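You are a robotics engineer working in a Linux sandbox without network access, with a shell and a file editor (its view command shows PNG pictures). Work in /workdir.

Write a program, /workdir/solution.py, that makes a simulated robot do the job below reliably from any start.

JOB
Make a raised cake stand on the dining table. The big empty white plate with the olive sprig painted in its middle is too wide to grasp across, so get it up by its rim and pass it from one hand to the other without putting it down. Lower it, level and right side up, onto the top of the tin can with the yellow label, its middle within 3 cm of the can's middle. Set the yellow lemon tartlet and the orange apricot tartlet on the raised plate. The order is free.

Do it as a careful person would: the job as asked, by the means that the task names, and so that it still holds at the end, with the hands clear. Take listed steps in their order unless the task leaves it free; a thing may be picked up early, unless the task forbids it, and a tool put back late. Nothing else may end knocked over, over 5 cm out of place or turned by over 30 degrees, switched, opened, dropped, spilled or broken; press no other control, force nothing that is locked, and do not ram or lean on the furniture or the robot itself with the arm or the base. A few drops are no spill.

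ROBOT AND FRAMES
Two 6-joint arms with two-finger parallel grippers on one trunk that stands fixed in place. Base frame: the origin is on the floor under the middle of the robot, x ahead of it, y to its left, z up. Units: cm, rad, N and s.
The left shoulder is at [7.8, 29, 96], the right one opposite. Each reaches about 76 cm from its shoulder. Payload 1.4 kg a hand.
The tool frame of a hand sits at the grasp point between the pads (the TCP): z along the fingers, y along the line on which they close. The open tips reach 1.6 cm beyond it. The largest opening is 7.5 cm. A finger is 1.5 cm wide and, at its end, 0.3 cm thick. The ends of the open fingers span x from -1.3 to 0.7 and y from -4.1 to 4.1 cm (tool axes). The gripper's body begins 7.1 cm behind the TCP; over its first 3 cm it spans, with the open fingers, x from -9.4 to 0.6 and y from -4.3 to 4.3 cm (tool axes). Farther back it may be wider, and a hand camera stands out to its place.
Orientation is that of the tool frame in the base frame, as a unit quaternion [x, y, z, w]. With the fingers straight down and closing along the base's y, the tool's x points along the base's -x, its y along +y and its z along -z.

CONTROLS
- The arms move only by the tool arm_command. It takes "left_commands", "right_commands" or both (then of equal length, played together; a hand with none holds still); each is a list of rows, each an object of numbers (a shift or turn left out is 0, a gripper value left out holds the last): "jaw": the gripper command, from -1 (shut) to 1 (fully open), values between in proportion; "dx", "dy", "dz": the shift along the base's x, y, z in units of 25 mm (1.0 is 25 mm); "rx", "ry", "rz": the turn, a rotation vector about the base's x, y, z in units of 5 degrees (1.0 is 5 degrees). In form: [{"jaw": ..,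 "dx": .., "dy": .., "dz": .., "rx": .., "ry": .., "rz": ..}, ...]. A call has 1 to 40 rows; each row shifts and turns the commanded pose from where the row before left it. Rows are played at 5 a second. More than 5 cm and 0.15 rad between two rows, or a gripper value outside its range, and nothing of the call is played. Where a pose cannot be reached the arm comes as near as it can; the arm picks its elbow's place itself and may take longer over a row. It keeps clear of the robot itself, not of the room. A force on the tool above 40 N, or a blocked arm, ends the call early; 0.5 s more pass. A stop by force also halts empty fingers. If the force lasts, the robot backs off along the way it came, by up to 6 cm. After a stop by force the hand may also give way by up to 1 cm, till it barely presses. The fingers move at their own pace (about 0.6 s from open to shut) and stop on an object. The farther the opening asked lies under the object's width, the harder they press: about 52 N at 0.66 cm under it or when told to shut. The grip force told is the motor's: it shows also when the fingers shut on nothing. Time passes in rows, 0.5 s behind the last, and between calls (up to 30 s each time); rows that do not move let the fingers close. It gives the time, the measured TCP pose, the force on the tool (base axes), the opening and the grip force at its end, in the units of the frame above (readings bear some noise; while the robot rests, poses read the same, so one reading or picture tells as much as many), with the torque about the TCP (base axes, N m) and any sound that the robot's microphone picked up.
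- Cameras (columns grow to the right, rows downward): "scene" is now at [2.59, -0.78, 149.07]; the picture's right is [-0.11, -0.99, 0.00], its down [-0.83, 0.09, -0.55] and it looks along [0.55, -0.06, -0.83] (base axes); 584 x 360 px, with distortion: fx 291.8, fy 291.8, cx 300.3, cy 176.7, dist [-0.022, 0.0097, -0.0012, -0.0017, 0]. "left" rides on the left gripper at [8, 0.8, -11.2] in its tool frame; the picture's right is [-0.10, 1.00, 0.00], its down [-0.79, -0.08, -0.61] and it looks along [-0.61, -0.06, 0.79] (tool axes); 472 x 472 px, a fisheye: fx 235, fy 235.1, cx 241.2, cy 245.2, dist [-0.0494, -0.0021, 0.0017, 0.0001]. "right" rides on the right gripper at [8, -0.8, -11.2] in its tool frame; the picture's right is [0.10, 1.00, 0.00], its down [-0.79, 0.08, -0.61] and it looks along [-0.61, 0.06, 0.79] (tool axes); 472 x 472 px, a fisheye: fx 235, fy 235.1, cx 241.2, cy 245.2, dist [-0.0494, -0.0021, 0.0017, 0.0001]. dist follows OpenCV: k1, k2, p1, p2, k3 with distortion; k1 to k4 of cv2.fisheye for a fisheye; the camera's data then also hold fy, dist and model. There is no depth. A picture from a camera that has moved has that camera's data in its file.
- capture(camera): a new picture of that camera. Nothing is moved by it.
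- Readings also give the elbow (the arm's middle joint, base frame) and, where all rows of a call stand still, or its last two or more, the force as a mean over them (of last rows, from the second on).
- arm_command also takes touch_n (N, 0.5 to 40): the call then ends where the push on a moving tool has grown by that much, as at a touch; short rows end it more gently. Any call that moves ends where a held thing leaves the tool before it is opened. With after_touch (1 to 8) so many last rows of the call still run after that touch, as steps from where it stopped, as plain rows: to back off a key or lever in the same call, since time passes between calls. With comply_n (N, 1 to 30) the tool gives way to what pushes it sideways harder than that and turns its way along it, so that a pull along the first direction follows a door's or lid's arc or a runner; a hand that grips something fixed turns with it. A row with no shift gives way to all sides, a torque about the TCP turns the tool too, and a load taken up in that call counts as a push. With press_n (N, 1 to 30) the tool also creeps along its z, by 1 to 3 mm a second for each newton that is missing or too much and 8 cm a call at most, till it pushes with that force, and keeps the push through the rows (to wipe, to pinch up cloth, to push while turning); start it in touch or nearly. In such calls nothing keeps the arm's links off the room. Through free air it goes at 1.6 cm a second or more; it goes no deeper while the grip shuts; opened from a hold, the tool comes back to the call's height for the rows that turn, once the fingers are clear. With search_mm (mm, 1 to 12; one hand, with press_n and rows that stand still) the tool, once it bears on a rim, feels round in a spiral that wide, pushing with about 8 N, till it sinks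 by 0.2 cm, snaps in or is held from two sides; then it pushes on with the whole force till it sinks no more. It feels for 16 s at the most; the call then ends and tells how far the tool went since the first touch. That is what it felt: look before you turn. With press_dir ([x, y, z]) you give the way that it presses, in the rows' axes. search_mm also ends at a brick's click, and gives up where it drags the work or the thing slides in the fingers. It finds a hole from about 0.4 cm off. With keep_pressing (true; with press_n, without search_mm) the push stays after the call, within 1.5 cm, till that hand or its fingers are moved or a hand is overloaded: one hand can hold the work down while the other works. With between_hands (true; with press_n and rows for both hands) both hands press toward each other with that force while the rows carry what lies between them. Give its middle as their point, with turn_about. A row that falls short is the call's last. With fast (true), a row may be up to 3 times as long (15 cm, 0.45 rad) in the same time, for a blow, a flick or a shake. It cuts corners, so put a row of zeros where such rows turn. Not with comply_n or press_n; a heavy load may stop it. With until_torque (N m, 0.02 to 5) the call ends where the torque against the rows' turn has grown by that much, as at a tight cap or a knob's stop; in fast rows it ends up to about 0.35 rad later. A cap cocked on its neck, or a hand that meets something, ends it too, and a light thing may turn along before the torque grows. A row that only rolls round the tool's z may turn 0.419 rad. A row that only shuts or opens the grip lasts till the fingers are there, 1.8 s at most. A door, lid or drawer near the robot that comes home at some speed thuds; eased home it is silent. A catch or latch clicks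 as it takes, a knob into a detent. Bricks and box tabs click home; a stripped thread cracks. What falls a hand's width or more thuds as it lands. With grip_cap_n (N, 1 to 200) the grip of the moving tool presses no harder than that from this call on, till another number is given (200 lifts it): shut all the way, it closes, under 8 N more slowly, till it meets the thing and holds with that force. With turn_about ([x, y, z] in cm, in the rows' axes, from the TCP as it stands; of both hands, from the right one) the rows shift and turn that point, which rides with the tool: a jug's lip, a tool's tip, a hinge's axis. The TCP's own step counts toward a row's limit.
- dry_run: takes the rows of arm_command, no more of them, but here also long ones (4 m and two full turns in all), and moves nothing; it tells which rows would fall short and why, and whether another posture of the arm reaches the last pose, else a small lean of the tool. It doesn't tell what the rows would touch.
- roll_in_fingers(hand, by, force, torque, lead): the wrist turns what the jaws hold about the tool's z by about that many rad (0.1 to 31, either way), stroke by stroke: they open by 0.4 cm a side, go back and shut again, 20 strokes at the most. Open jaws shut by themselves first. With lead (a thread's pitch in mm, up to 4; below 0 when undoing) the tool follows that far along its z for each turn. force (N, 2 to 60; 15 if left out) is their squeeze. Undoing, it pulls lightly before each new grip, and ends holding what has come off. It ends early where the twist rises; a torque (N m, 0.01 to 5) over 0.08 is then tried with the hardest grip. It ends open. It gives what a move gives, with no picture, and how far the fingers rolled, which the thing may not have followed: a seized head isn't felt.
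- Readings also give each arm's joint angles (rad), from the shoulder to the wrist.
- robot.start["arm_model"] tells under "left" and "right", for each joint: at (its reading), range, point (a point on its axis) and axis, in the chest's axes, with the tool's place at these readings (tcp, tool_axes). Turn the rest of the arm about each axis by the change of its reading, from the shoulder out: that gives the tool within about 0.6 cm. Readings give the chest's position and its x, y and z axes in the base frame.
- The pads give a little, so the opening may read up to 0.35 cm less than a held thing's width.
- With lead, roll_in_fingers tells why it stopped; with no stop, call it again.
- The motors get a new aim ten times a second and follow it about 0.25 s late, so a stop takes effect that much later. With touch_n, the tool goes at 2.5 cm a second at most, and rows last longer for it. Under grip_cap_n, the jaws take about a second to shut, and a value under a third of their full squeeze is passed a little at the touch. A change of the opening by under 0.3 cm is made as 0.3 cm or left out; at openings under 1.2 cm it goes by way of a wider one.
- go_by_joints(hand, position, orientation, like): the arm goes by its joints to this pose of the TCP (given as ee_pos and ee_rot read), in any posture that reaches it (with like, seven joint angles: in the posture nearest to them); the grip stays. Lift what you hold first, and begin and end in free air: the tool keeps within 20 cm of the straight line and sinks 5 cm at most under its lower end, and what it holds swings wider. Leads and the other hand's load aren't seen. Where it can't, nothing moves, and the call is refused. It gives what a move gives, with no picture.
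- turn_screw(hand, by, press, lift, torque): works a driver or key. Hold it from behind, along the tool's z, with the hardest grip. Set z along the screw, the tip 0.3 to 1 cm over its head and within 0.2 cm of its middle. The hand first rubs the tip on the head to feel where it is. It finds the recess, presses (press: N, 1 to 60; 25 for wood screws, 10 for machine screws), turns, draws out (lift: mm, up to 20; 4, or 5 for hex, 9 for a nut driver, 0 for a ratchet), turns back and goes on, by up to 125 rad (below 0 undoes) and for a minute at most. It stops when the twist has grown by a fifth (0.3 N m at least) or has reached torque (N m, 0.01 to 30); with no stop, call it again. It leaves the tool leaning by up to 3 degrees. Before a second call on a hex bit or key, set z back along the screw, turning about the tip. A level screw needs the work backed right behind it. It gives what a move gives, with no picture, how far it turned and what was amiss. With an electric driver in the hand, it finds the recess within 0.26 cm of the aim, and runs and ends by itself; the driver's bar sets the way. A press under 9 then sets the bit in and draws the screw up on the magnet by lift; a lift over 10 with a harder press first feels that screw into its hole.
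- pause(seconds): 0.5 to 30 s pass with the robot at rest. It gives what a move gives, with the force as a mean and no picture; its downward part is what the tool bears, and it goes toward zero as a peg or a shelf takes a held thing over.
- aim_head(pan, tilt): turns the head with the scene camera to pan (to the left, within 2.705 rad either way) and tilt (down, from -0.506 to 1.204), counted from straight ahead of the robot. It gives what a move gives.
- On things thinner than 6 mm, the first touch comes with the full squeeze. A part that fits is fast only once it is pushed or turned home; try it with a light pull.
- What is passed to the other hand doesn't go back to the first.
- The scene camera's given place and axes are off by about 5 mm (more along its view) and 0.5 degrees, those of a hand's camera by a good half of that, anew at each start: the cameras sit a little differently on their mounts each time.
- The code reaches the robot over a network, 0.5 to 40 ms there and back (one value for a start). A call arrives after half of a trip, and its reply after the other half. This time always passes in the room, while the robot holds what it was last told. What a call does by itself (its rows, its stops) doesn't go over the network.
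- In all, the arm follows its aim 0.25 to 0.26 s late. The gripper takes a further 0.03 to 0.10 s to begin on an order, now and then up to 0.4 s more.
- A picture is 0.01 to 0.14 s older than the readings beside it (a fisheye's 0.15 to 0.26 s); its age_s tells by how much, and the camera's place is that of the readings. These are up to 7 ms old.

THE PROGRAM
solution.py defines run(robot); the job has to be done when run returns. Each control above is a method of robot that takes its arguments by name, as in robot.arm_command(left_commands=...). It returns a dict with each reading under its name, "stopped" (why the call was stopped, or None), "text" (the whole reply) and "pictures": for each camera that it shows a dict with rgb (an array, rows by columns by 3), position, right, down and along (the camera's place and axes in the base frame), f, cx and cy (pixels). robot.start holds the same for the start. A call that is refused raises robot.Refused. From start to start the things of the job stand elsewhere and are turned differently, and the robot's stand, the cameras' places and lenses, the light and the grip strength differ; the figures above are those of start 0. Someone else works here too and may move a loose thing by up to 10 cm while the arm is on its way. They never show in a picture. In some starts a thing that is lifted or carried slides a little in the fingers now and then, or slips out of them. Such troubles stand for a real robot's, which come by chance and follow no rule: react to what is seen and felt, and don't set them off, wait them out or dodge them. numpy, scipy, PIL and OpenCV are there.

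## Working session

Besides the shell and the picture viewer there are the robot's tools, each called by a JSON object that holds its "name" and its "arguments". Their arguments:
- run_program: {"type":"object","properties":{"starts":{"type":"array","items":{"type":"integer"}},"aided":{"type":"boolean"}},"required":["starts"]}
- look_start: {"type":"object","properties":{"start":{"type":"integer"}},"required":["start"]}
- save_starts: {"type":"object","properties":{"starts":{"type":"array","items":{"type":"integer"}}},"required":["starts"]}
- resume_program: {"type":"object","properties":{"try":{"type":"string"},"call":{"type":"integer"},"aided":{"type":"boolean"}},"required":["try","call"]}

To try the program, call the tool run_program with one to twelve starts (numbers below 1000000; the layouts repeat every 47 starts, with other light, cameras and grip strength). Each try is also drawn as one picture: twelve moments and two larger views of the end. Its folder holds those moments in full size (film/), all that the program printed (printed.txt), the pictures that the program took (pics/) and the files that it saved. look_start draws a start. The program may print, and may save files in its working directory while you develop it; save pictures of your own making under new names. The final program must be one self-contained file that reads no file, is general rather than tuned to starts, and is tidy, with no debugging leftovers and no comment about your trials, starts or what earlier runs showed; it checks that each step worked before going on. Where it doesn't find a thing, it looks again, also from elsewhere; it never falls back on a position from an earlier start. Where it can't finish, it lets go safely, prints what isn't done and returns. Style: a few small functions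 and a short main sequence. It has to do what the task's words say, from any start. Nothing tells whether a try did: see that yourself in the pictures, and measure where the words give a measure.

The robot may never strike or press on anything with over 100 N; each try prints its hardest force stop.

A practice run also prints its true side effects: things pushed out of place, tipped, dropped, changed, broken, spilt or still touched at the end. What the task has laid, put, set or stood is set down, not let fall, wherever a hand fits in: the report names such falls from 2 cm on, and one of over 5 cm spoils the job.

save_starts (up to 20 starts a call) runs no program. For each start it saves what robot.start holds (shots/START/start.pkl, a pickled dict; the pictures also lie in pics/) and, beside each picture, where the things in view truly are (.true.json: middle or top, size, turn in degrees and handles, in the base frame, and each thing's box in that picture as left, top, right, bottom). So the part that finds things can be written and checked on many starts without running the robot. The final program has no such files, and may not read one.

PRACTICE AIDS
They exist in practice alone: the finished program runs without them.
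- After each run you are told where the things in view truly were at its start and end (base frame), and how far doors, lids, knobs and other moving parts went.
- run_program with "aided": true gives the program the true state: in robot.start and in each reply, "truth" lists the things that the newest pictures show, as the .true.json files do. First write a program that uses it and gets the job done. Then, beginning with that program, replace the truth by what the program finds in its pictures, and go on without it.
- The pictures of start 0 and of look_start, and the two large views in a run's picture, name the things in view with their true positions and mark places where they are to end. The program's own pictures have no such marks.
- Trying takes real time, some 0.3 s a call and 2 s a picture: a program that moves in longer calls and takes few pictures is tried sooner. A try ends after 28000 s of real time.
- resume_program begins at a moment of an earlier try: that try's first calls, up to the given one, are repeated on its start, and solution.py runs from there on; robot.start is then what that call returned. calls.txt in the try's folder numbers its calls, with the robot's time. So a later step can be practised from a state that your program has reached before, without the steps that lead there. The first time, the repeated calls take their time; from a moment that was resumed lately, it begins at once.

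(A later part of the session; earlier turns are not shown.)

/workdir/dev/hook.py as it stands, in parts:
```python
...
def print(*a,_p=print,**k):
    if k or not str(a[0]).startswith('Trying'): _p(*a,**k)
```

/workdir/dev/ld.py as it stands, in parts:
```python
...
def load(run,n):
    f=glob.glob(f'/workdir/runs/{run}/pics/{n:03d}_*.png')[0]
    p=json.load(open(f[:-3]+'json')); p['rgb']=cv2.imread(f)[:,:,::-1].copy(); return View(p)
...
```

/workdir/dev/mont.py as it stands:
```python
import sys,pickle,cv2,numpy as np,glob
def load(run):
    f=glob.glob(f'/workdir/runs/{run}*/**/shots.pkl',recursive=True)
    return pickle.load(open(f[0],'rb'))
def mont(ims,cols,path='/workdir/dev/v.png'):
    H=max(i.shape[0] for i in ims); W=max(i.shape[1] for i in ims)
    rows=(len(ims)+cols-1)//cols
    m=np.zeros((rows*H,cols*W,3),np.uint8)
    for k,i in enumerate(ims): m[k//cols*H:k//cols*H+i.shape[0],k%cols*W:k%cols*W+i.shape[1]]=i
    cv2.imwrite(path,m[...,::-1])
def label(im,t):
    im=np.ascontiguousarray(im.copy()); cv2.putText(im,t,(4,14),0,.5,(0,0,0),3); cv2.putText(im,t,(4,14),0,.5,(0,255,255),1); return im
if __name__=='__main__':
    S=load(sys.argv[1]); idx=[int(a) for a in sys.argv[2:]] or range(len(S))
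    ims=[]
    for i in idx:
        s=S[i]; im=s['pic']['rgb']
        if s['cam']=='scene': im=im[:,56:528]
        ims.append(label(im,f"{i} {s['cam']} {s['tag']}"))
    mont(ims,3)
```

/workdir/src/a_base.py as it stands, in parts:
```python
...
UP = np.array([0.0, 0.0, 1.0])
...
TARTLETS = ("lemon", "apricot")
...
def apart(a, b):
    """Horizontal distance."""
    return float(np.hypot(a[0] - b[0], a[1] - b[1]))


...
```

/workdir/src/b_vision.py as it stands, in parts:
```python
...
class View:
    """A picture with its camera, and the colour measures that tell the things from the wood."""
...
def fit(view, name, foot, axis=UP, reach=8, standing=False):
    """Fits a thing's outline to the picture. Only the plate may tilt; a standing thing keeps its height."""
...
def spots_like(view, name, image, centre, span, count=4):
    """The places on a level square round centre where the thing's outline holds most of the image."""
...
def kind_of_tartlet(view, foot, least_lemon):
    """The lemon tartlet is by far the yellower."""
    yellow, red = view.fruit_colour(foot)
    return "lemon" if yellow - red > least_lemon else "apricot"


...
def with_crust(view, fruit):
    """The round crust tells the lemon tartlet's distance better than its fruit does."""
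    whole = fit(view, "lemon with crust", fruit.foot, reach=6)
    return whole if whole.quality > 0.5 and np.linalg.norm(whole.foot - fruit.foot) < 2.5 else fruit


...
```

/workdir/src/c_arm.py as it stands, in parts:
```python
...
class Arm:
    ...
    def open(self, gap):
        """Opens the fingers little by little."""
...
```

```bash
cd /workdir && head -c 29000 src/d_task.py
```

```text
# ---------------------------------------------------------------- planning

LEVEL_PITCH = deg(12)                           # fingers that hold the rim at this pitch hold the plate level
RIM_GRIP = (9.7, 1.0)                           # where they hold it: distance from its middle, height over its foot
SHALLOW = 9.9                                   # fingertips farther than this from its middle are about to lose it
SCOOP = dict(pitch=deg(19), roll=deg(87))       # the lower finger lies almost flat, with only its tip on the table
WAIST = {"lemon": 1.55, "apricot": 2.6}         # the height at which a tartlet is held
NIP_GAPS = {"lemon": (4.34, 4.29, 4.25, 4.21, 4.17), "apricot": (4.09,)}    # openings that do not dent it
NIP_FORCE = {"lemon": 3.6, "apricot": 0}        # the least that holds it; the fingers sink into the softer one
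CAN_HEIGHT = SHAPES["can"][-1, 1]
CARRY_HEIGHT = CAN_HEIGHT + 5.5
WAITING_HEIGHT = CARRY_HEIGHT + 4               # a held plate sinks by that much when a call is stopped
STATION = (52, -6)                              # both hands reach a plate that is held over this place
ASIDE = {"left": (48, 25), "right": (53, -28)}  # here a held plate is out of the way
OFF_CENTRE = 2.2                                # the plate's middle has to be this near to the can's
MOST_TRIES, MOST_ROUNDS = 5, 16                 # for picking up one thing, and for the whole job
PLATE_UNDONE = "the plate is not on the middle of the can"


def rim_pose(arm, plate, heading, distance=RIM_GRIP[0], height=RIM_GRIP[1], pitch=LEVEL_PITCH, roll=deg(90)):
    """The hand at the plate's rim, one finger over the other."""
    lean = tipping(plate.axis)
    return (plate.foot + lean @ (height * UP - distance * bearing(heading)),
            lean @ grip_frame(heading, pitch, -arm.side * roll))


def tartlet_pose(name, foot, axes):
    """The hand round a tartlet, with the fingertips just clear of what it stands on."""
    return backed((foot + WAIST[name] * UP, axes), 0.55)


def backed(pose, distance):
    """A pose farther back along the fingers."""
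    return pose[0] - distance * pose[1][:, 2], pose[1]


def over(pose, height):
    """A pose on the slanted way down to a tartlet."""
    return pose[0] + height * (UP - 0.3 * unit(pose[1][:, 2] * [1, 1, 0])), pose[1]


def clearance(pose, gap, things):
    """The least room between the hand, taken as a set of balls, and the things (name: foot)."""
    balls = [(-4.4, 0, -12.5, 3.3), (-4.4, 0, -17, 4), (*Arm.CAMERA, 2), (4, 0, -12, 1.2)]
    for side in (1, -1):
        balls += [(-2, 2 * side, -8.5, 2.8), (-7, 2 * side, -8.5, 2.8)]
        balls += [(x, side * (gap / 2 + y), z, r) for x, y, z, r in (
            (-0.3, 0.3, 0.8, 0.9), (-0.5, 0.7, -2, 1.3), (-3.5, 0.7, -2.5, 1.3),
            (-1, 1.2, -5.5, 1.9), (-4.4, 1.2, -5.5, 1.9), (-7.6, 1.2, -6.5, 1.9))]
    balls = np.array(balls)
    middles, room = pose[0] + balls[:, :3] @ pose[1].T, np.inf
    for name, foot in things.items():
        beside = np.linalg.norm((middles - foot)[:, :2], axis=1) - SHAPES[name][:, 0].max()
        above = middles[:, 2] - foot[2] - SHAPES[name][-1, 1]
        room = min(room, (np.hypot(np.maximum(beside, 0), np.maximum(above, 0)) - balls[:, 3]).min())
    return room


def in_the_way(plate, arm, pose):
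    """Whether a plate that is held up comes near the arm when that reaches for this pose."""
    wrist = backed(pose, arm.HAND)[0]
    return min(apart(plate.foot, point) for point in (*np.linspace(arm.base, wrist), *np.linspace(wrist, pose[0]))) < 22


def holding_heading(arm, foot):
    """The heading at which the arm holds a level plate there, and can let go of it, most easily."""
    def merit(heading):
        grip = rim_pose(arm, level_at(foot), heading)
        return arm.ease(grip, backed(grip, 7))
    return max(direction(arm.base, foot) - arm.side * deg(np.arange(-10, 60, 2.5)), key=merit)


def scooping_heading(arm, plate, things):
    """The heading at which the arm gets under the rim most easily, clear of the things near it."""
    def merit(heading):
        way = [rim_pose(arm, plate, heading, *stop, **SCOOP) for stop in ((16.5, 9), (15, 2.3), (9, 2.3))]
        lifted = [rim_pose(arm, plate, heading, height=height) for height in (5, 12)]
        return arm.ease(*way, *lifted) + 0.1 * min(4, *(clearance(pose, 3, things) for pose in way))
    return max(direction(arm.base, plate.foot) - arm.side * deg(np.arange(-20, 70, 2.5)), key=merit)


def tartlet_grip(arm, name, foot, things):
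    """The hand's pose and opening with which it reaches a tartlet and keeps clear of the things near it."""
    straight = direction(arm.base, foot)

    def merit(choice):
        heading, pitch, gap = choice
        grip = tartlet_pose(name, foot, grip_frame(heading, pitch))
        room = min(clearance(over(grip, height), gap, things) for height in (0, 5))
        return (0.5 * min(room, 3) + 1.5 * min(room, 1) + 10 * min(arm.ease(grip, over(grip, 10)), 0.2) + 0.4 * gap
                - 0.3 * abs(heading - straight) - 2 * abs(pitch - deg(44)))
    pitches = deg(np.arange(38 if name == "lemon" else 32, 47, 2))     # flatter, the camera meets the table
    heading, pitch, gap = max(product(straight + deg(np.arange(-60, 61, 6)), pitches, (7.5, 6.3)), key=merit)
    return tartlet_pose(name, foot, grip_frame(heading, pitch)), gap


def free_place(plate, axes, others):
    """A place on the plate's flat floor, counted from its foot, where the fingers clear the other tartlet."""
    heading = direction(np.zeros(3), axes[:, 2])
    places = [4.4 * bearing(heading + deg(angle)) for angle in (110, -135, 135, -110, 80, -80, 180, 0)]

    def merit(place):
        room = clearance((plate.foot + place + 3.2 * UP, axes), 5.8, others)
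        return min([room, 0.5] + [apart(plate.foot + place, foot) - 5 for foot in others.values()])
    return max(places, key=merit) + PLATE_FLOOR * UP


# ---------------------------------------------------------------- the job

class Job:
    """The steps. Each does nothing if it is not needed, and raises Trouble if it does not work out."""

    def __init__(self, robot):
        self.robot, self.readings = robot, dict(robot.start)
        self.left, self.right = Arm(robot, "left", self.readings), Arm(robot, "right", self.readings)
        self.table, self.pan = DINING_HEIGHT, None
        self.can = None             # the can, as last seen
        self.rest = None            # where the plate lay
        self.plate_grip = None      # the plate in the axes of the hand that holds it
        self.picked_at = None       # the pose in which the held tartlet was taken
        self.slipping = False       # the right hand holds too little of the rim
        self.passed = False         # the plate has gone from hand to hand
        self.tries = dict.fromkeys(SHAPES, 0)

    # -- looking

    def look(self, pan=0.0):
        if pan != self.pan:
            self.robot.aim_head(pan=pan, tilt=0.95)
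            self.pan = pan
        return View(self.robot.capture(camera="scene")["pictures"]["scene"])

    def search(self, finder, what):
        """Looks ahead and, if that shows nothing, to both sides."""
        for pan in (0.0, -0.4, 0.4):
            view = self.look(pan)
            seen = finder(view)
            if seen:
                return seen, view
        raise Trouble(f"the {what} is not to be seen")

    def above(self, place, height=0.0):
        return np.array([place[0], place[1], self.table + height])

    def spot_can(self, view, plate=None):
        """Notes where the can stands, unless the held plate hides part of it."""
        can = find_can(view, self.above((60, 0)), 38)
        if not can or plate and any(covered(view, "plate", plate, can.foot + p) for p in ring_points(SHAPES["can"], 8)):
            return None
        self.can = can
        return can

    def obstacles(self):
        return {"can": self.can.foot} if self.can else {}

    def raised_plate(self, view):
        """The plate, if it lies on the can. Its height then tells more exactly how far off the can stands."""
        plate = self.can and find_plate(view, self.can.foot + CAN_HEIGHT * UP, 6)
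        if not plate or abs(plate.foot[2] - self.can.foot[2] - CAN_HEIGHT) > 2.5 or tilt(plate.axis) > deg(5):
            return None
        self.table, sight = plate.foot[2] - CAN_HEIGHT, self.can.foot + CAN_HEIGHT / 2 * UP - view.place
        self.can = level_at(self.can.foot + sight * (self.table - self.can.foot[2]) / sight[2])
        return plate

    def held_plate(self, arm, view=None):
        """The plate as the head camera sees it in this hand."""
        (position, axes), view = arm.pose, view or self.look()
        foot = position + axes @ self.plate_grip.foot
        plate = fit(view, "plate", foot, axes @ self.plate_grip.axis, reach=12)
        if arm.gap < 0.1 or plate.quality < 0.35 or np.linalg.norm(plate.foot - foot) > 5:
            raise Trouble(f"the plate is not to be seen in the {arm.name} hand")
        self.note_grip(arm, plate)
        self.slipping = (arm is self.right and self.tries["plate"] < MOST_TRIES
                         and not finger_reaches(view, plate, position, SHALLOW))
        return plate

    def note_grip(self, arm, plate):
        position, axes = arm.pose
        arm.load = "plate"
        self.plate_grip = Seen((plate.foot - position) @ axes, plate.axis @ axes, plate.quality)

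    @staticmethod
    def plate_from(arm, near):
        """The plate as this hand's camera sees it, which makes up for the errors of the arm's readings."""
        view = arm.look()
        fits = [fit(view, "plate", near.foot + rise * UP, near.axis, reach)
                for rise, reach in product((0, 2.5, -2.5), (44, 22))]
        likely = [seen for seen in fits if seen.quality > 0.45 and np.linalg.norm(seen.foot - near.foot) < 6
                  and seen.axis @ near.axis > np.cos(deg(10))]
        if not likely:
            raise Trouble(f"the plate is not where the {arm.name} hand expects it")
        return max(likely, key=lambda seen: seen.quality)

    @staticmethod
    def still_holds(arm):
        """Whether the hand's load is between its fingers. A softly held tartlet may be seen but not felt."""
        if arm.load not in TARTLETS:
            return arm.load == "plate" and arm.gap > 0.1
        return arm.squeeze > 0.4 or tartlet_shows(arm.look(), backed(arm.pose, -0.55)[0])

    # -- the plate

    def carry(self, arm, foot):
        """Brings the held plate to this place, in stages after each of which it is levelled anew."""
        heading, plate = holding_heading(arm, foot), self.held_plate(arm)
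        stages = int(apart(plate.foot, foot) / 15) + 1
        for share in [*1 / np.arange(stages, 0, -1), 1, 1]:
            if self.slipping or tilt(plate.axis) < deg(1.7) and np.linalg.norm(plate.foot - foot) < 0.9:
                break
            (position, axes), middle = arm.pose, self.plate_grip.foot
            spin = turn(share * (heading - direction(position, plate.foot)) * UP) @ tipping(plate.axis).T
            goal = plate.foot + (foot - plate.foot) * [share, share, 1] + spin @ (position - plate.foot), spin @ axes
            arm.line(*moved(goal, arm.sag(arm.pose, middle) - arm.sag(goal, middle)), speed=9)
            plate = self.held_plate(arm)
        if tilt(plate.axis) > deg(6) or np.linalg.norm(plate.foot - foot) > 2.5:
            raise Trouble("the plate is slipping" if self.slipping else "the plate does not get to its place")
        return plate

    def pinch(self, arm, plate):
        arm.shut()
        if not 0.1 < arm.gap < 1:
            raise Trouble(f"the {arm.name} hand missed the rim")
        self.note_grip(arm, plate)

    def scoop(self, arm, seen):
        """Puts the lower finger under the rim, lays it on the table and slides it in deep."""
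        heading = scooping_heading(arm, seen, self.obstacles())
        at = lambda distance, height: rim_pose(arm, plate, heading, distance, height, **SCOOP)
        plate = seen
        arm.swing(*at(16.5, 9), gap=3.0)
        for distance, height in ((15.5, 5), (14.8, 2.8)):
            plate = self.plate_from(arm, plate)
            arm.settle(*at(distance, height))
        plate = self.plate_from(arm, plate)
        arm.line(*at(10.2, 2.8), speed=3)
        arm.shift((at(10.2, 1.3)[0] - arm.pose[0]) * UP, speed=3)
        for _ in range(3):
            plate = self.plate_from(arm, plate)
            if apart(plate.foot, arm.pose[0]) < 10.2:
                break
            arm.shift((at(9.0, 2)[0] - arm.pose[0]) * [1, 1, 0], speed=2.5)
        if apart(plate.foot, arm.pose[0]) > 11:
            raise Trouble("the finger does not get under the rim")
        self.pinch(arm, plate)

    def take_rim(self, arm, seen):
        """Takes the rim of a plate that is off the table."""
        heading, plate = holding_heading(arm, seen.foot), seen
        arm.swing(*rim_pose(arm, plate, heading, 18, 14), gap=5.5)
        for distance, height in ((16, 10), (16, 7)):
            plate = self.plate_from(arm, plate)
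            arm.settle(*rim_pose(arm, plate, heading, distance, height))
        grip = rim_pose(arm, self.plate_from(arm, plate), heading)
        arm.settle(*backed(grip, 6), speed=5)
        arm.settle(*grip, speed=4)
        self.pinch(arm, seen)

    def hoist(self, arm, foot):
        """Takes up the weight of the plate that is pinched there, and brings it up to carrying height."""
        position, axes = arm.pose
        heading = direction(np.zeros(3), axes[:, 2])
        levelling = turn((LEVEL_PITCH + np.arcsin(axes[2, 2])) * bearing(heading + np.pi / 2))
        lifted = position + 6 * UP - 1.5 * bearing(heading), levelling @ axes
        arm.line(*moved(lifted, -arm.sag(lifted, self.plate_grip.foot)), speed=6)
        self.note_grip(arm, level_at(arm.pose[0] + RIM_GRIP[0] * bearing(heading) - 2 * UP))
        self.carry(arm, self.above(foot, CARRY_HEIGHT))

    def lay_down(self, arm):
        """Lays the plate on the table where it was, as far as the arm reaches there."""
        if self.left.load in TARTLETS:
            self.raise_tartlet()
        spot = self.rest + max(apart(self.rest, arm.base) - 80, 0) * bearing(direction(self.rest, arm.base))
        heading = scooping_heading(arm, level_at(spot), self.obstacles())
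        position, axes = rim_pose(arm, level_at(spot), heading, **SCOOP)
        slid = (position + axes @ self.plate_grip.foot - spot) * [1, 1, 0]
        if apart(arm.pose[0], position - slid) > 5:
            arm.line(*rim_pose(arm, level_at(spot - slid + CARRY_HEIGHT * UP), heading), speed=9)
        arm.line(position - slid, axes, speed=4)
        self.withdraw(arm)

    def lift_plate(self):
        if self.slipping and self.right.load and self.left.load != "plate":
            self.lay_down(self.right)
        if "plate" in (self.left.load, self.right.load):
            return
        raised = self.passed and self.raised_plate(self.look())
        if not raised:
            seen, view = self.search(lambda view: find_plate(view, self.above((55, -10)), 50), "plate")
            self.table, self.rest, self.passed = seen.foot[2], seen.foot, False
            self.spot_can(view)
            self.tries["plate"] += 1
            self.scoop(self.right, seen)
            self.hoist(self.right, seen.foot)
        elif apart(raised.foot, self.can.foot) > OFF_CENTRE:
            self.take_rim(self.left, raised)
            self.hoist(self.left, raised.foot)

    def hand_over(self):
        giver, taker = self.right, self.left
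        if giver.load != "plate":
            return
        if taker.load != "plate":
            self.take_rim(taker, self.carry(giver, self.above(STATION, CARRY_HEIGHT)))
        plate = self.held_plate(taker)
        sags = [arm.sag(arm.pose, (plate.foot - arm.pose[0]) @ arm.pose[1]) for arm in (taker, giver)]
        self.readings.update(self.robot.arm_command(left_commands=rows_for(-sags[0], 10),
                                                    right_commands=rows_for(sags[1], 10)))
        self.held_plate(taker)
        self.passed = True
        self.withdraw(giver)

    def can_is_below(self, arm, height):
        """Whether the hand's camera sees the can under the middle of the level plate, held at this height."""
        position, axes = arm.pose
        lean = axes @ grip_frame(0, LEVEL_PITCH, -arm.side * deg(90)).T
        foot = position + lean @ [RIM_GRIP[0], 0, -height - RIM_GRIP[1]]
        can = fit(arm.look(), "can", foot, lean @ UP, reach=20)
        return can.quality > 0.4 and apart(can.foot, foot) < OFF_CENTRE

    def lower_onto_can(self, arm, unmoved):
        """Lowers the plate onto the can's place. Unless the can is known to stay there, it watches it meanwhile."""
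        top = self.above(self.can.foot, CAN_HEIGHT)
        self.carry(arm, self.above(top, CARRY_HEIGHT))
        plate = self.carry(arm, top + 2.5 * UP)
        if unmoved or self.can_is_below(arm, plate.foot[2] - self.table):
            arm.shift(top - plate.foot, speed=2)
            if unmoved or self.can_is_below(arm, CAN_HEIGHT):
                return True
        self.carry(arm, self.above(top, CARRY_HEIGHT))
        return False

    def set_on_can(self):
        arm, unmoved = self.left, False
        if arm.load != "plate":
            return
        for _ in range(4):
            before = self.can
            if before and self.lower_onto_can(arm, unmoved):
                unloading = arm.sag(arm.pose, self.plate_grip.foot) * [0.4, 0.4, 1, 1, 1, 1]
                arm.command(rows_for(unloading, 12))
                return self.withdraw(arm)
            plate = self.carry(arm, self.above(ASIDE["left"], CARRY_HEIGHT))
            self.search(lambda view: self.spot_can(view, plate), "can")
            unmoved = before and apart(before.foot, self.can.foot) < 1.2
        raise Trouble("the can does not stay in one place")

    # -- the tartlets

    def tartlets_on_table(self):
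        view = self.look()
        plate = self.held_plate(self.right, view)
        self.spot_can(view, plate)
        found = [find_tartlet(view, name, self.above((58, 8)), 36, can=self.can, plate=plate) for name in TARTLETS]
        return {name: seen.foot for name, seen in zip(TARTLETS, found) if seen}

    def spot_tartlet(self, name):
        """Where a tartlet stands, and what around it. If the head camera fails, the left hand's camera looks."""
        arm, found, doubtful = self.left, self.tartlets_on_table(), self.tries[name] == 3
        if name not in found or doubtful:
            self.carry(self.right, self.above(ASIDE["right"], CARRY_HEIGHT))
            found = self.tartlets_on_table()
        foot, things = found.pop(name, None), self.obstacles()
        if foot is not None and not doubtful:
            return foot, {**found, **things}
        for x, y, heading in ((50, 24, -35), (42, 8, 0), (45, 30, 10)):
            arm.swing(self.above((x, y), 23), grip_frame(deg(heading), deg(50)), gap=7.5)
            seen = find_tartlet(arm.look(), name, self.above((x, y)) + 10 * bearing(deg(heading)), 24, can=self.can)
            if seen:
                return self.above(seen.foot), {**found, **things}
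        raise Trouble(f"the {name} tartlet is not to be seen")

    def pick_tartlet(self, name):
        arm = self.left
        self.tries[name] += 1
        foot, things = self.spot_tartlet(name)
        grip, gap = tartlet_grip(arm, name, foot, things)
        plate = self.held_plate(self.right)
        waiting = self.above(ASIDE["right"] if in_the_way(plate, arm, grip) else plate.foot, WAITING_HEIGHT)
        self.carry(self.right, waiting)
        arm.swing(*arm.within_reach(over(grip, 18)), gap=gap)
        for height in (11, 5):
            arm.settle(*arm.within_reach(over(grip, height)))
            seen = find_tartlet(arm.look(), name, foot, 4.8)
            if not seen:
                raise Trouble(f"the {name} tartlet is not where it was")
            foot, grip = seen.foot, tartlet_pose(name, seen.foot, grip[1])
        if apart(grip[0], arm.within_reach(grip)[0]) > 1.6:
            raise Trouble(f"the {name} tartlet is out of reach")
        arm.settle(*arm.within_reach(grip), speed=5)
        if not any(arm.nip(gap) >= NIP_FORCE[name] for gap in NIP_GAPS[name]) or arm.gap > 4.45:
            raise Trouble(f"the fingers get no hold on the {name} tartlet")
        arm.load, self.picked_at = name, grip
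        self.carry(self.right, waiting)

    def raise_tartlet(self):
        """Takes the held tartlet up to beside the station, and gives the hand's axes for serving it."""
        arm, heading, axes = self.left, direction(self.left.base, STATION), self.picked_at[1]
        if arm.pose[0][2] < self.table + 12:
            arm.line(*over(self.picked_at, 17), speed=8)
        if not self.still_holds(arm):
            raise Trouble(f"the {arm.load} tartlet is not in the hand")
        axes = turn((heading - direction(np.zeros(3), axes[:, 2])) * UP) @ axes
        arm.line(self.above(STATION, CARRY_HEIGHT + 10) - 22 * bearing(heading - 0.4), axes, speed=14)
        return axes

    def place_tartlet(self):
        arm, axes = self.left, self.raise_tartlet()
        plate = self.carry(self.right, self.above(STATION, CARRY_HEIGHT))
        place = free_place(plate, axes, tartlets_on(self.look(), plate))
        at = lambda height: over(tartlet_pose(arm.load, plate.foot + tipping(plate.axis) @ place, axes), height)
        arm.settle(*at(8))
        plate = self.plate_from(arm, plate)
        arm.settle(*at(2.5))
        arm.settle(*at(-0.1), speed=3)
        self.withdraw(arm)

    def serve(self, name):
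        """Sets a tartlet on the plate that the right hand holds."""
        while self.right.load == "plate" and self.left.load != "plate":
            if not self.left.load:
                view = self.look()
                if name in tartlets_on(view, self.held_plate(self.right, view)) or self.tries[name] >= MOST_TRIES:
                    return
                self.pick_tartlet(name)
            self.place_tartlet()

    # -- clearing up

    def withdraw(self, arm):
        """Opens the hand, takes it away from whatever it was at and parks it."""
        position, axes = arm.pose
        if apart(position, arm.base) > 28 or position[2] < arm.base[2]:
            if axes[2, 2] < -0.45:
                arm.open(5.8)
            else:
                arm.open(3 if position[2] < self.table + 6 else 5)
                arm.line(*backed(arm.pose, 8), speed=5)
            rise = max(self.table + CARRY_HEIGHT + 10 - arm.pose[0][2], 0)
            arm.line(*over(arm.pose, rise), speed=8)
        arm.load = None
        arm.park()

    def clear_hands(self):
        """Takes away each hand that holds nothing, or no longer does."""
        self.readings.update(self.robot.pause(seconds=1))
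        for arm in (self.left, self.right):
            if not self.still_holds(arm):
                self.withdraw(arm)

    def put_back(self):
        """Sets whatever the hands still hold down on the table."""
        self.clear_hands()
        if self.left.load == self.right.load == "plate":
            self.withdraw(self.left)
        for arm in (self.right, self.left):
            if arm.load == "plate":
                self.lay_down(arm)
            elif arm.load:
                arm.line(*over(self.picked_at, 17))
                arm.settle(*self.picked_at, speed=5)
                self.withdraw(arm)

    def shortcomings(self):
        """What the head camera shows to be undone."""
        view = self.look()
        plate = self.raised_plate(view)
        served = tartlets_on(view, plate) if plate else {}
        undone = [] if plate and apart(plate.foot, self.can.foot) <= OFF_CENTRE else [PLATE_UNDONE]
        return undone + [f"the {name} tartlet is not on the raised plate" for name in TARTLETS if name not in served]


def run(robot):
    job = Job(robot)
    for _ in range(MOST_ROUNDS):
        try:
            job.clear_hands()
            job.lift_plate()
            for name in TARTLETS:
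                job.serve(name)
            job.hand_over()
            job.set_on_can()
            if PLATE_UNDONE not in job.shortcomings():
                break
        except (Trouble, robot.Refused) as trouble:
            print("Trying again:", trouble)
    else:
        with suppress(Trouble, robot.Refused):
            job.put_back()
    undone = job.shortcomings()
    print("Not done: " + "; ".join(undone) if undone else "Done.")
```

```bash
cd /workdir && cat dev/t50.py; echo ------; cat dev/t51.py; echo ------; cat dev/hook.py; echo -----; cat dev/pset.py; echo ----; cat dev/t42.py; echo ----; cat dev/ld.py; ls; ls runs 2>/dev/null | tail -50
```

```text
from off import *
out=[]
for d in sorted(sum([glob.glob(f'runs/{r}_*') for r in ('023','024','030','044','046','053','056')],[])):
    try: S=pickle.load(open(d+'/shots.pkl','rb'))
    except Exception: continue
    K=[]
    for i,s in enumerate(S):
        f=[f for f in s.get('fits',[]) if f[0] in TARTLETS and np.linalg.norm(f[1][0]-s['state']['left_ee_pos'])<18 and f[1][2]>0.35]
        t=[t for t in s['truth'] or [] if f and t['name'].startswith(f[0][0][:3])]
        K.append(dict(pic=s['pic'],name=f[0][0],fit=max(f,key=lambda x:x[1][2])[1],true=np.array(t[0]['centre'])) if f and t else None)
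    for a,b in zip(K,K[1:]):
        if a and b and a['name']==b['name'] and np.linalg.norm(a['true']-b['true'])<0.2: out.append((d[5:],a,b))
pickle.dump(out,open('/tmp/tset.pkl','wb')); print(len(out))
------
from ld import *
D=pickle.load(open('/tmp/tset.pkl','rb'))
SHAPES['whole']=np.array([(1.85,0),(2.22,1.5),(1.45,2.7),(0.5,3.15)])
def tri(va,pa,vb,pb):
    ra,rb=unit(pa-va.place),unit(pb-vb.place)
    s=np.linalg.lstsq(np.column_stack([ra,-rb]),vb.place-va.place,rcond=None)[0]
    return s[1]
R={'lemon':[],'apricot':[]}; ims=[]
for d,a,b in D:
    va,vb=View(a['pic']),View(b['pic']); m=2.3*UP
    rng=np.linalg.norm(b['fit'][0]+m-vb.place); t=tri(va,a['fit'][0]+m,vb,b['fit'][0]+m)
    row=[t-rng]
    if a['name']=='lemon':
        wa,wb=fit(va,'whole',a['fit'][0],reach=6),fit(vb,'whole',b['fit'][0],reach=6)
        row+=[np.linalg.norm(wb.foot+m-vb.place)-rng,wb.quality]; row+=[row[0]-row[1]]
        c=vb.project(wb.foot+1.6*UP).astype(int); ims.append(cv2.resize(draw(vb,[('whole',wb)])[c[1]-45:c[1]+45,c[0]-50:c[0]+50],(160,144)))
        if abs(row[0])>0.7 or abs(row[1])>0.7: print(d,np.round(row,2).tolist())
    R[a['name']].append(row)
for k,r in R.items(): print(k,len(r),np.mean(r,0).round(2).tolist(),np.std(r,0).round(2).tolist(),np.min(r,0).round(2).tolist(),np.max(r,0).round(2).tolist())
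ims+=[0*ims[0]]*(-len(ims)%9)
cv2.imwrite('dev/v.png',np.vstack([np.hstack(ims[i:i+9]) for i in range(0,len(ims),9)]))
------


# ======== dev hook
import sys as _sys, pickle as _pickle, traceback as _tb
np.set_printoptions(precision=1, suppress=True, linewidth=200)
_LOG=open('log.txt','w'); _SHOTS=[]; _T={}
def _log(*a): print(*a,file=_LOG,flush=True)
def _who():
    f=_sys._getframe(2); out=[]
    while f:
        if type(f.f_locals.get('self')).__name__=='Job' and f.f_code.co_name not in('look','<lambda>','held_plate'): out.append(f'{f.f_code.co_name}:{f.f_lineno}')
        f=f.f_back
    return '<'.join(out[:2])
def _hpr(R):
    z=R[:,2]; h=np.arctan2(z[1],z[0]); p=-np.arcsin(z[2]); F=grip_frame(h,p)
    return np.degrees([h,p,np.arctan2(R[:,0]@F[:,1],R[:,0]@F[:,0])]).round().astype(int)
class _Spy:
    def __init__(s,r): s._r=r; s.start=r.start; s.Refused=r.Refused; s.n=0; s.last=r.start
    def __getattr__(s,name):
        def f(**k):
            r=getattr(s._r,name)(**k); s.n+=1
            tr=''
            for t in r.get('truth') or []:
                if 'centre' in t and t['name'][:3] in('din','lem','apr','can'):
                    new=(tuple(t['centre']),t.get('tilt')); key=t['name'][:3]
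                    if _T.get(key)!=new and name=='capture': tr+=f" [{key} {np.array(t['centre'])-[0,0,dict(din=.9,lem=1.6,apr=2.3,can=5.75)[key]]} {t.get('tilt')}]"; _T[key]=new
            if name=='capture':
                _SHOTS.append(dict(tag=f'#{s.n} '+_who(),cam=k['camera'],pic=r['pictures'][k['camera']],truth=r.get('truth'),state={a:b for a,b in s.last.items() if a not in('pictures','text','truth')}))
                _log(f"#{s.n} {_who()} PIC{len(_SHOTS)-1} {k['camera']}{tr}")
            elif name=='arm_command':
                s.last=r; h='left' if 'left_commands' in k else 'right'
                _log(f"#{s.n} {_who()} t{r['clock']:.0f} {h[0]} {np.array(r[h+'_ee_pos'])} {_hpr(Rotation.from_quat(r[h+'_ee_rot']).as_matrix())} F{np.array(r[h+'_wrist_force']).round().astype(int)} g{r[h+'_finger_gap']} {r[h+'_grip_force']:.0f}N {r['stopped'] or ''}" +''.join(' NOTE '+l[:260] for l in r['text'].split('\n') if l.strip() and not l.startswith(('clock','left_','right_','chest','head pan','stopped in')) and 'joints allow' not in l))
            return r
        return f
_fit=fit
def fit(view,name,*a,**k):
    s=_fit(view,name,*a,**k); _log(f'      fit {name} {s.foot} ax{np.degrees(s.axis[:2])} q{s.quality:.2f}')
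    if _SHOTS: _SHOTS[-1].setdefault('fits',[]).append((name,tuple(s),a,k))
    return s
_ton=tartlets_on
def tartlets_on(view,plate):
    r=_ton(view,plate); _log('      on plate',list(r),[round(float(x[1]),2) for x in spots_like(view,"apricot",view.yellow,plate.foot+PLATE_FLOOR*UP,10,count=3)]); return r
_Trouble=Trouble.__init__
def _ti(s,*a): _log('!!!! TROUBLE',*a); Exception.__init__(s,*a)
Trouble.__init__=_ti
_run=run
def run(robot):
    try: _run(_Spy(robot))
    except Trouble as e: print('uncaught',e)
    finally: _pickle.dump(_SHOTS,open('shots.pkl','wb'))

def print(*a,_p=print,**k):
    if k or not str(a[0]).startswith('Trying'): _p(*a,**k)
-----
from off import *
out=[]
for d in sorted(glob.glob('/workdir/runs/023_*')+glob.glob('/workdir/runs/024_*')+glob.glob('/workdir/runs/030_*')+glob.glob('/workdir/runs/04[4-9]_*')+glob.glob('/workdir/runs/05*')):
    try: S=pickle.load(open(d+'/shots.pkl','rb'))
    except Exception: continue
    for i,s in enumerate(S):
        f=[f for f in s.get('fits',[]) if f[0]=='plate']
        if s['cam']!='scene' and f:
            best=max(f,key=lambda x:x[1][2]); t=[t for t in s['truth'] or [] if t['name'].startswith('din')]
            out.append(dict(run=d.split('/')[-1],i=i,tag=s['tag'],pic=s['pic'],near=f[0][2][:2],old=best[1],truth=t[0] if t else None))
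pickle.dump(out,open('/tmp/pset.pkl','wb')); print(len(out)); print(out[0]['truth'])
from collections import Counter
print(Counter((o['tag'].split()+[''])[1].split(':')[0] for o in out))
----
from t41 import *
R=pickle.load(open('/tmp/pres.pkl','rb'))
kinds=np.array([(o['tag'].split()+['take_rim'])[1].split(':')[0] for o in D]*2)
print([(o['run'],o['i'],round(float(r[0][2]),2)) for o,r in zip(D,R) if r[0][2]<0.6])
for name,sel in dict(old=[(0,24),(0,10)],d=[(z,r) for z in (0,2.5,-2.5) for r in (40,24)],e=[(z,r) for z in (0,2.5,-2.5) for r in (40,10)],f=[(z,r) for z in (0,2.5,-2.5) for r in (56,24)],g=[(z,r) for z in (0,2.5,-2.5) for r in (40,24,10)],all=ST).items():
    bad=[];none=0
    for n,((ref,near,F),k) in enumerate(zip(R,kinds)):
        C=[F[ST.index(s)] for s in sel]; C=[f for f in C if f[2]>0.35 and np.linalg.norm(f[0]-near[0])<6.5 and f[1]@near[1]>np.cos(deg(10))]
        if not C: none+=1; continue
        b=max(C,key=lambda f:f[2])
        if np.linalg.norm(b[0]-ref[0])>0.6: bad.append((n%len(D),str(k[:2]),round(float(b[2]),2),round(float(np.linalg.norm(b[0]-ref[0])),1)))
    print(name,none,len(bad),'of',len(R),sorted(bad,key=lambda b:-b[2])[:12])
----
import json,glob
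from off import *
def load(run,n):
    f=glob.glob(f'/workdir/runs/{run}/pics/{n:03d}_*.png')[0]
    p=json.load(open(f[:-3]+'json')); p['rgb']=cv2.imread(f)[:,:,::-1].copy(); return View(p)
def draw(view,items,im=None):
    im=np.ascontiguousarray(view.rgb[:,:,::-1].astype(np.uint8)) if im is None else im
    for (name,s),c in zip(items,[(0,0,255),(0,255,0),(255,0,0),(0,255,255),(255,0,255)]*3):
        for p in view.project(outline(view,name,s.foot,s.axis)@tipping(s.axis).T+s.foot): cv2.circle(im,tuple(int(round(x)) for x in p),1,c,-1)
    return im
build.sh
dev
pics
runs
shots
solution.py
src
start0
047_start119
048_start1001
048_start1005
048_start1007
048_start1009
048_start1010
048_start1013
048_start1017
048_start1019
048_start1021
048_start1023
048_start1024
048_start1025
049_start1007
050_start1007
051_start1007
052_start1007
053_start1005
053_start1007
053_start1019
053_start1021
053_start66
053_start78
054_start78
055_start1021
056_start2001
056_start2002
056_start2003
056_start2004
056_start2005
056_start2006
056_start2007
056_start2008
056_start2009
056_start2010
056_start2011
056_start2012
057_start2013
057_start2014
057_start2015
057_start2016
057_start2017
057_start2018
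057_start2019
057_start2020
057_start2021
057_start2022
057_start2023
057_start2024
058_start2013
```

```bash
cd /workdir && cat dev/off.py; cat dev/t41.py; ls -la /tmp/*.pkl; nproc; cat > dev/t60.py <<'E'
from off import *
rows=[]
for d in sorted(sum([glob.glob(f'/workdir/runs/{r}_*') for r in ('023','024','030','044','046','048','053','056','057')],[])):
    try: S=pickle.load(open(d+'/shots.pkl','rb'))
    except Exception: continue
    k=0
    for i,s in enumerate(S):
        if s['cam']=='left' and 'pick_tartlet' in s['tag'].split('<')[0]:
            f=[f for f in s.get('fits',[]) if f[0] in TARTLETS]
            if not f: continue
            rows.append(dict(run=d.split('/')[-1],i=i,pic=s['pic'],name=f[0][0],centre=f[0][2][0],second=i>0 and S[i-1]['cam']=='left' and 'pick_tartlet' in S[i-1]['tag'].split('<')[0]))
pickle.dump(rows,open('/tmp/tpick.pkl','wb')); print(len(rows))
E
cd dev && python3 t60.py
```

```text
import sys; sys.path.insert(0,'/workdir/dev')
from mont import *
exec(''.join(open(f'/workdir/src/{n}.py').read() for n in ('a_base','b_vision','c_arm','d_task')))
np.set_printoptions(precision=1, suppress=True, linewidth=200)
_r={'chest position':[0,0,96]}
Lf,Rt=Arm(None,'left',_r),Arm(None,'right',_r)
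from off import *
import time
from multiprocessing import Pool
cv2.setNumThreads(1)
D=pickle.load(open('/tmp/pset.pkl','rb'))
ST=[(dz,r) for dz in (0,2.5,-2.5) for r in (56,40,24,10)]
def one(k):
    o=D[k%len(D)]; v=View(o['pic']); rng=np.random.default_rng(k)
    ref=max((fit(v,'plate',*o['old'][:2],r) for r in (24,10)),key=lambda s:s.quality)
    R=turn(unit(rng.normal(size=3))*deg(rng.uniform(4,8))); sh=unit(rng.normal(size=3))*rng.uniform(1,2.5)
    foot=v.place+R@(ref.foot-v.place)+sh; ax=R@ref.axis
    return tuple(ref),(foot,ax),[tuple(fit(v,'plate',foot+dz*UP,ax,r)) for dz,r in ST]
if __name__=='__main__':
    t=time.time(); R=Pool(2).map(one,range(2*len(D))); pickle.dump(R,open('/tmp/pres.pkl','wb')); print((time.time()-t)/len(D)/len(ST))
-rw-r--r-- 1 agent agent   1384504 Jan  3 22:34 /tmp/pres.pkl
-rw-r--r-- 1 agent agent 247625175 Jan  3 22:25 /tmp/pset.pkl
-rw-r--r-- 1 agent agent     56007 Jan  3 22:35 /tmp/tips.pkl
-rw-r--r-- 1 agent agent 140503816 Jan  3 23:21 /tmp/tset.pkl
2
282
```

```bash
cd /workdir/dev && cat > t61.py <<'E'
from off import *
D=pickle.load(open('/tmp/tpick.pkl','rb'))
R=[]
for o in D:
    v=View(o['pic']); name=o['name']; centre=o['centre']
    spots=[f for f,s in spots_like(v,name,v.yellow,centre,4.8,count=8) if s>0.135]
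    F=sorted((fit(v,name,f,reach=15) for f in [centre]+spots),key=lambda s:-s.quality)
    F=[s for s in F if kind_of_tartlet(v,s.foot,0.4)==name]
    if not F: print(o['run'],o['i'],name,'none'); continue
    b=F[0]; wrong=[s for s in F if np.linalg.norm(s.foot-b.foot)>1.5]
    fin=with_crust(v,b) if name=='lemon' else b
    R.append((name=='lemon',o['second'],b.quality,apart(fin.foot,centre),(fin.foot-centre)[2],max([w.quality for w in wrong]+[0])))
    if b.quality<0.5 or R[-1][-1]>0.38 or (o['second'] and np.linalg.norm(fin.foot-centre)>1.5) or apart(fin.foot,centre)>4: print(o['run'],o['i'],name,np.round(R[-1][1:],2).tolist())
R=np.array(R,float)
for l in (0,1):
  for s in (0,1):
    r=R[(R[:,0]==l)&(R[:,1]==s)][:,2:]
    print(l,s,len(r)); print(np.percentile(r,[0,5,50,95,100],axis=0).round(2).T.tolist())
E
python3 t61.py
```

```text
023_start19 17 lemon [1.0, 0.8, 0.64, -0.01, 0.55]
023_start3 23 apricot [1.0, 0.74, 2.23, 0.23, 0.0]
023_start4 27 apricot [1.0, 0.55, 6.84, 0.42, 0.39]
023_start8 13 lemon [1.0, 0.63, 1.55, -0.14, 0.0]
023_start8 24 apricot [1.0, 0.72, 1.61, 0.63, 0.0]
024_start12 13 lemon [1.0, 0.78, 1.61, -0.2, 0.0]
024_start12 28 apricot [1.0, 0.6, 1.89, -0.0, 0.0]
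024_start24 13 lemon [1.0, 0.83, 1.61, -0.32, 0.0]
024_start28 13 lemon [1.0, 0.82, 1.62, -0.14, 0.0]
024_start28 25 apricot [1.0, 0.43, 2.18, -0.09, 0.0]
024_start28 31 apricot [1.0, 0.52, 3.35, -0.06, 0.0]
024_start33 25 apricot [1.0, 0.58, 1.99, 0.08, 0.0]
024_start45 25 apricot [1.0, 0.75, 2.21, 0.66, 0.0]
030_start64 25 apricot [1.0, 0.0, 0.0, 0.0, 0.0]
030_start82 25 apricot [0.0, 0.72, 0.4, -2.81, 0.43]
044_start103 16 lemon [1.0, 0.63, 1.01, 1.29, 0.0]
044_start108 15 lemon [1.0, 0.73, 5.85, 0.38, 0.0]
044_start110 41 apricot [0.0, 0.72, 0.7, -2.36, 0.48]
044_start96 16 lemon none
046_start110 29 apricot [0.0, 0.76, 0.77, -2.33, 0.48]
046_start60 15 lemon [1.0, 0.71, 6.67, 0.15, 0.0]
053_start1005 61 apricot [0.0, 0.24, 5.48, -1.28, 0.13]
053_start1005 67 apricot [0.0, 0.27, 5.52, -1.29, 0.14]
053_start1019 15 lemon [1.0, 0.77, 50.33, -13.76, 0.68]
053_start1021 15 lemon [0.0, 0.7, 1.64, 2.31, 0.53]
053_start1021 16 lemon [1.0, 0.92, 11.01, -0.39, 0.0]
053_start66 15 lemon [0.0, 0.81, 1.47, -1.87, 0.61]
056_start2001 38 apricot [1.0, 0.45, 1.73, -0.19, 0.0]
056_start2001 57 apricot [1.0, 0.47, 1.08, -0.1, 0.0]
056_start2001 64 apricot [1.0, 0.32, 2.02, 0.9, 0.0]
056_start2002 16 lemon [1.0, 0.88, 11.15, -0.25, 0.0]
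056_start2005 16 lemon [1.0, 0.75, 4.71, 0.55, 0.0]
056_start2005 36 apricot [0.0, 0.64, 0.94, 0.59, 0.52]
057_start2013 16 lemon [1.0, 0.76, 7.72, 0.3, 0.0]
057_start2013 21 lemon [0.0, 0.77, 0.86, -0.36, 0.56]
057_start2013 22 lemon [1.0, 0.55, 0.26, -0.19, 0.41]
057_start2017 14 lemon [0.0, 0.75, 64.11, -34.23, 0.74]
057_start2017 15 lemon [1.0, 0.68, 43.07, -13.1, 0.63]
057_start2022 35 apricot [1.0, 0.7, 5.82, 0.81, 0.42]
057_start2024 14 lemon [0.0, 0.81, 79.41, -43.97, 0.72]
0 0 71
[[0.24, 0.62, 0.72, 0.84, 0.88], [0.09, 0.41, 1.08, 2.95, 5.52], [-3.84, -2.4, -0.9, 0.87, 1.92], [0.0, 0.0, 0.0, 0.4, 0.52]]
0 1 69
[[0.0, 0.46, 0.7, 0.81, 0.85], [0.0, 0.05, 0.47, 2.23, 6.84], [-0.47, -0.26, 0.04, 0.67, 0.91], [0.0, 0.0, 0.0, 0.0, 0.42]]
1 0 71
[[0.68, 0.69, 0.76, 0.85, 0.87], [0.09, 0.37, 1.51, 3.11, 79.41], [-43.97, -3.19, -0.52, 1.28, 2.31], [0.0, 0.0, 0.0, 0.55, 0.74]]
1 1 70
[[0.55, 0.6, 0.71, 0.83, 0.92], [0.04, 0.14, 0.5, 9.53, 50.33], [-13.76, -0.44, 0.06, 0.75, 1.29], [0.0, 0.0, 0.0, 0.22, 0.68]]
```

```bash
cd /workdir/dev && python3 pset.py && cat > t62.py <<'E'
from off import *
import time
from multiprocessing import Pool
cv2.setNumThreads(1)
D=pickle.load(open('/tmp/pset.pkl','rb'))
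ST=[(0,10)]+[(dz,r) for dz in (0,2.5,-2.5) for r in (22,44)]
def one(k):
    o=D[k]; v=View(o['pic']); foot,ax=o['near']
    return [tuple(fit(v,'plate',foot+dz*UP,ax,r)) for dz,r in ST]
if __name__=='__main__':
    t=time.time(); R=Pool(2).map(one,range(len(D))); pickle.dump(([{k:v for k,v in o.items() if k!='pic'} for o in D],R),open('/tmp/pres2.pkl','wb')); print(time.time()-t)
E
python3 t62.py; cat > t63.py <<'E'
from off import *
D,R=pickle.load(open('/tmp/pres2.pkl','rb'))
st={}
prev=None;n=0
for o,F in zip(D,R):
    k=(o['tag'].split()+['?'])[1].split(':')[0]
    n=n+1 if prev and prev['run']==o['run'] and prev['i']==o['i']-1 else 0
    prev=o
    foot,ax=o['near']
    b=max(F,key=lambda f:f[2]); d=np.linalg.norm(b[0]-foot); a=np.degrees(np.arccos(min(b[1]@ax,1)))
    st.setdefault((k,min(n,4)),[]).append((b[2],d,a))
    if b[2]<0.62 or (n and (d>2.5 or a>4)): print(o['run'],o['i'],k,n,' '.join(f'{f[2]:.2f}/{np.linalg.norm(f[0]-foot):.1f}/{np.degrees(np.arccos(min(f[1]@ax,1))):.0f}' for f in F))
for k,r in st.items(): print(k,len(r),np.percentile(r,[0,5,50,95,100],axis=0).round(2).T.tolist())
E
python3 t63.py
```

```text
714
{'name': 'dinner plate', 'centre': [52.2, -34.7, 77.4], 'size': [25.0, 23.8, 1.8], 'yaw': -82.0, 'tilt': 0, 'foot_top_z': [76.5, 78.3]}
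Counter({'scoop': 379, 'take_rim': 204, 'place_tartlet': 128, '': 3})
248.47331476211548
023_start19 31 place_tartlet 0 0.13/5.5/17 0.40/2.4/3 0.40/2.4/3 0.17/4.2/8 0.36/1.9/5 0.40/2.4/3 0.38/2.1/3
023_start6 26 place_tartlet 0 0.60/1.4/3 0.60/1.4/3 0.61/1.4/3 0.61/1.4/3 0.60/1.4/3 0.46/2.2/4 0.61/1.4/3
023_start6 31 take_rim 2 0.57/0.2/0 0.42/0.7/3 0.45/5.5/4 0.11/7.1/33 0.48/30.8/17 0.28/2.6/3 0.41/2.0/5
024_start24 27 place_tartlet 0 0.28/2.4/7 0.54/2.2/2 0.54/2.2/2 0.22/1.7/11 0.54/2.2/2 0.54/2.2/2 0.54/2.2/2
024_start28 36 place_tartlet 0 0.61/0.6/2 0.60/0.6/2 0.61/0.6/2 0.25/1.6/12 0.61/0.6/2 0.61/0.6/2 0.61/0.6/2
024_start45 28 place_tartlet 0 0.57/2.1/4 0.57/2.1/4 0.42/3.4/8 0.17/7.9/28 0.23/1.5/26 0.57/2.1/4 0.42/3.4/8
030_start56 39 take_rim 1 0.58/0.4/0 0.59/0.4/0 0.59/0.4/0 0.04/2.5/0 0.60/0.4/0 0.59/0.4/0 0.57/0.4/0
030_start78 39 take_rim 2 0.57/0.2/1 0.57/0.2/1 0.65/7.5/12 0.28/4.0/4 0.57/0.2/1 0.66/8.2/12 0.65/7.6/12
030_start80 34 take_rim 1 0.61/1.3/1 0.76/3.5/3 0.76/3.5/3 0.14/7.2/10 0.39/4.8/11 0.75/3.5/3 0.50/3.9/6
030_start80 35 take_rim 2 0.68/3.3/4 0.68/3.3/4 0.52/7.9/8 0.13/10.4/3 0.28/8.8/8 0.68/3.3/4 0.52/7.9/8
044_start103 44 take_rim 1 0.61/0.3/0 0.61/0.6/0 0.61/0.6/0 0.19/7.4/10 0.61/0.6/0 0.60/0.3/0 0.61/0.6/0
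044_start103 45 take_rim 2 0.58/0.3/0 0.58/0.3/0 0.58/0.3/0 0.13/4.6/14 0.17/9.9/5 0.11/15.7/18 0.52/7.2/12
044_start56 45 take_rim 2 0.60/0.5/0 0.60/0.5/0 0.60/0.5/0 0.12/11.5/7 0.06/19.1/13 0.33/1.8/6 0.60/0.5/0
046_start111 57 take_rim 2 0.61/0.3/0 0.44/1.8/3 0.54/4.9/9 0.29/4.8/3 0.43/1.6/3 0.60/6.6/12 0.60/7.1/12
046_start119 42 take_rim 2 0.60/0.2/0 0.60/0.2/0 0.60/0.2/0 0.23/7.7/28 0.21/9.1/19 0.60/0.2/0 0.48/9.8/15
053_start66 44 scoop 3 0.53/0.5/1 0.56/0.5/1 0.53/0.5/1 0.31/5.0/5 0.19/9.2/4 0.22/7.5/10 0.17/3.1/1
053_start78 56 take_rim 2 0.57/0.3/1 0.57/0.3/0 0.53/5.8/17 0.54/19.6/5 0.36/14.9/42 0.53/5.2/12 0.57/7.3/13
056_start2002 46 place_tartlet 0 0.62/1.1/2 0.62/1.1/2 0.62/1.1/2 0.30/2.9/5 0.62/1.1/2 0.62/1.1/2 0.62/1.1/2
056_start2011 47 take_rim 2 0.68/0.2/0 0.68/0.2/0 0.68/0.2/0 0.33/32.6/12 0.13/12.9/14 0.36/4.8/16 0.71/7.9/10
056_start2012 47 take_rim 1 0.60/0.3/0 0.60/0.3/0 0.60/0.3/0 0.25/4.5/10 0.39/23.1/19 0.60/0.3/0 0.60/0.3/0
057_start2015 44 take_rim 1 0.62/0.1/0 0.62/0.1/0 0.62/0.1/0 0.26/4.6/11 0.62/0.1/0 0.62/0.1/0 0.62/0.1/0
057_start2015 45 take_rim 2 0.58/0.2/0 0.58/0.2/0 0.58/0.2/0 0.07/8.0/29 0.14/12.6/14 0.15/14.5/20 0.47/6.7/14
057_start2016 3 scoop 2 0.51/3.8/3 0.57/4.2/5 0.51/5.4/5 0.11/14.9/17 0.47/5.7/4 0.63/3.9/11 0.08/8.2/17
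057_start2016 4 scoop 3 0.53/1.5/3 0.51/1.5/3 0.48/1.0/1 0.13/5.3/13 0.45/2.2/13 0.20/3.6/1 0.50/1.3/2
057_start2016 5 scoop 4 0.53/0.6/1 0.50/1.6/4 0.50/1.7/4 0.07/5.6/5 0.23/8.9/8 0.20/5.3/3 0.29/6.8/8
057_start2016 9 scoop 1 0.56/0.3/0 0.46/3.9/8 0.42/5.2/7 0.06/10.8/13 0.38/9.1/3 0.56/0.3/0 0.47/3.9/9
057_start2021 44 take_rim 2 0.68/0.1/0 0.68/0.1/0 0.72/9.3/10 0.10/7.1/11 0.21/7.5/23 0.15/8.0/15 0.71/9.3/10
('scoop', 0) 76 [[0.82, 0.88, 0.92, 0.99, 1.0], [0.42, 0.62, 1.68, 2.97, 3.38], [0.15, 0.62, 2.55, 5.75, 6.36]]
('scoop', 1) 76 [[0.56, 0.81, 0.92, 0.94, 1.0], [0.04, 0.09, 0.25, 0.47, 0.52], [0.02, 0.07, 0.24, 0.47, 0.57]]
('scoop', 2) 76 [[0.63, 0.83, 0.95, 0.99, 1.0], [0.04, 0.06, 0.18, 0.49, 3.93], [0.03, 0.05, 0.2, 0.52, 10.62]]
('scoop', 3) 76 [[0.52, 0.71, 0.84, 0.88, 0.89], [0.19, 0.3, 0.62, 1.65, 1.97], [0.04, 0.21, 0.51, 1.11, 3.13]]
('scoop', 4) 75 [[0.52, 0.7, 0.82, 0.89, 0.89], [0.1, 0.13, 0.39, 1.01, 1.43], [0.03, 0.05, 0.2, 0.59, 0.88]]
('place_tartlet', 0) 128 [[0.4, 0.66, 0.86, 0.94, 0.96], [0.24, 0.6, 1.67, 3.04, 3.81], [0.32, 0.91, 3.46, 5.04, 5.47]]
('take_rim', 0) 68 [[0.74, 0.81, 0.88, 0.94, 0.97], [0.26, 0.8, 1.57, 2.72, 3.79], [0.17, 0.61, 2.82, 6.43, 7.22]]
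('take_rim', 1) 68 [[0.6, 0.62, 0.71, 0.78, 0.86], [0.11, 0.15, 0.33, 0.86, 3.46], [0.08, 0.1, 0.27, 0.95, 2.9]]
('take_rim', 2) 68 [[0.57, 0.59, 0.69, 0.78, 0.85], [0.05, 0.08, 0.23, 2.36, 9.26], [0.06, 0.07, 0.22, 2.6, 11.81]]
('?', 0) 1 [[0.67, 0.67, 0.67, 0.67, 0.67], [8.25, 8.25, 8.25, 8.25, 8.25], [12.13, 12.13, 12.13, 12.13, 12.13]]
('?', 1) 1 [[0.74, 0.74, 0.74, 0.74, 0.74], [0.31, 0.31, 0.31, 0.31, 0.31], [0.12, 0.12, 0.12, 0.12, 0.12]]
('?', 2) 1 [[0.79, 0.79, 0.79, 0.79, 0.79], [0.25, 0.25, 0.25, 0.25, 0.25], [0.2, 0.2, 0.2, 0.2, 0.2]]
```

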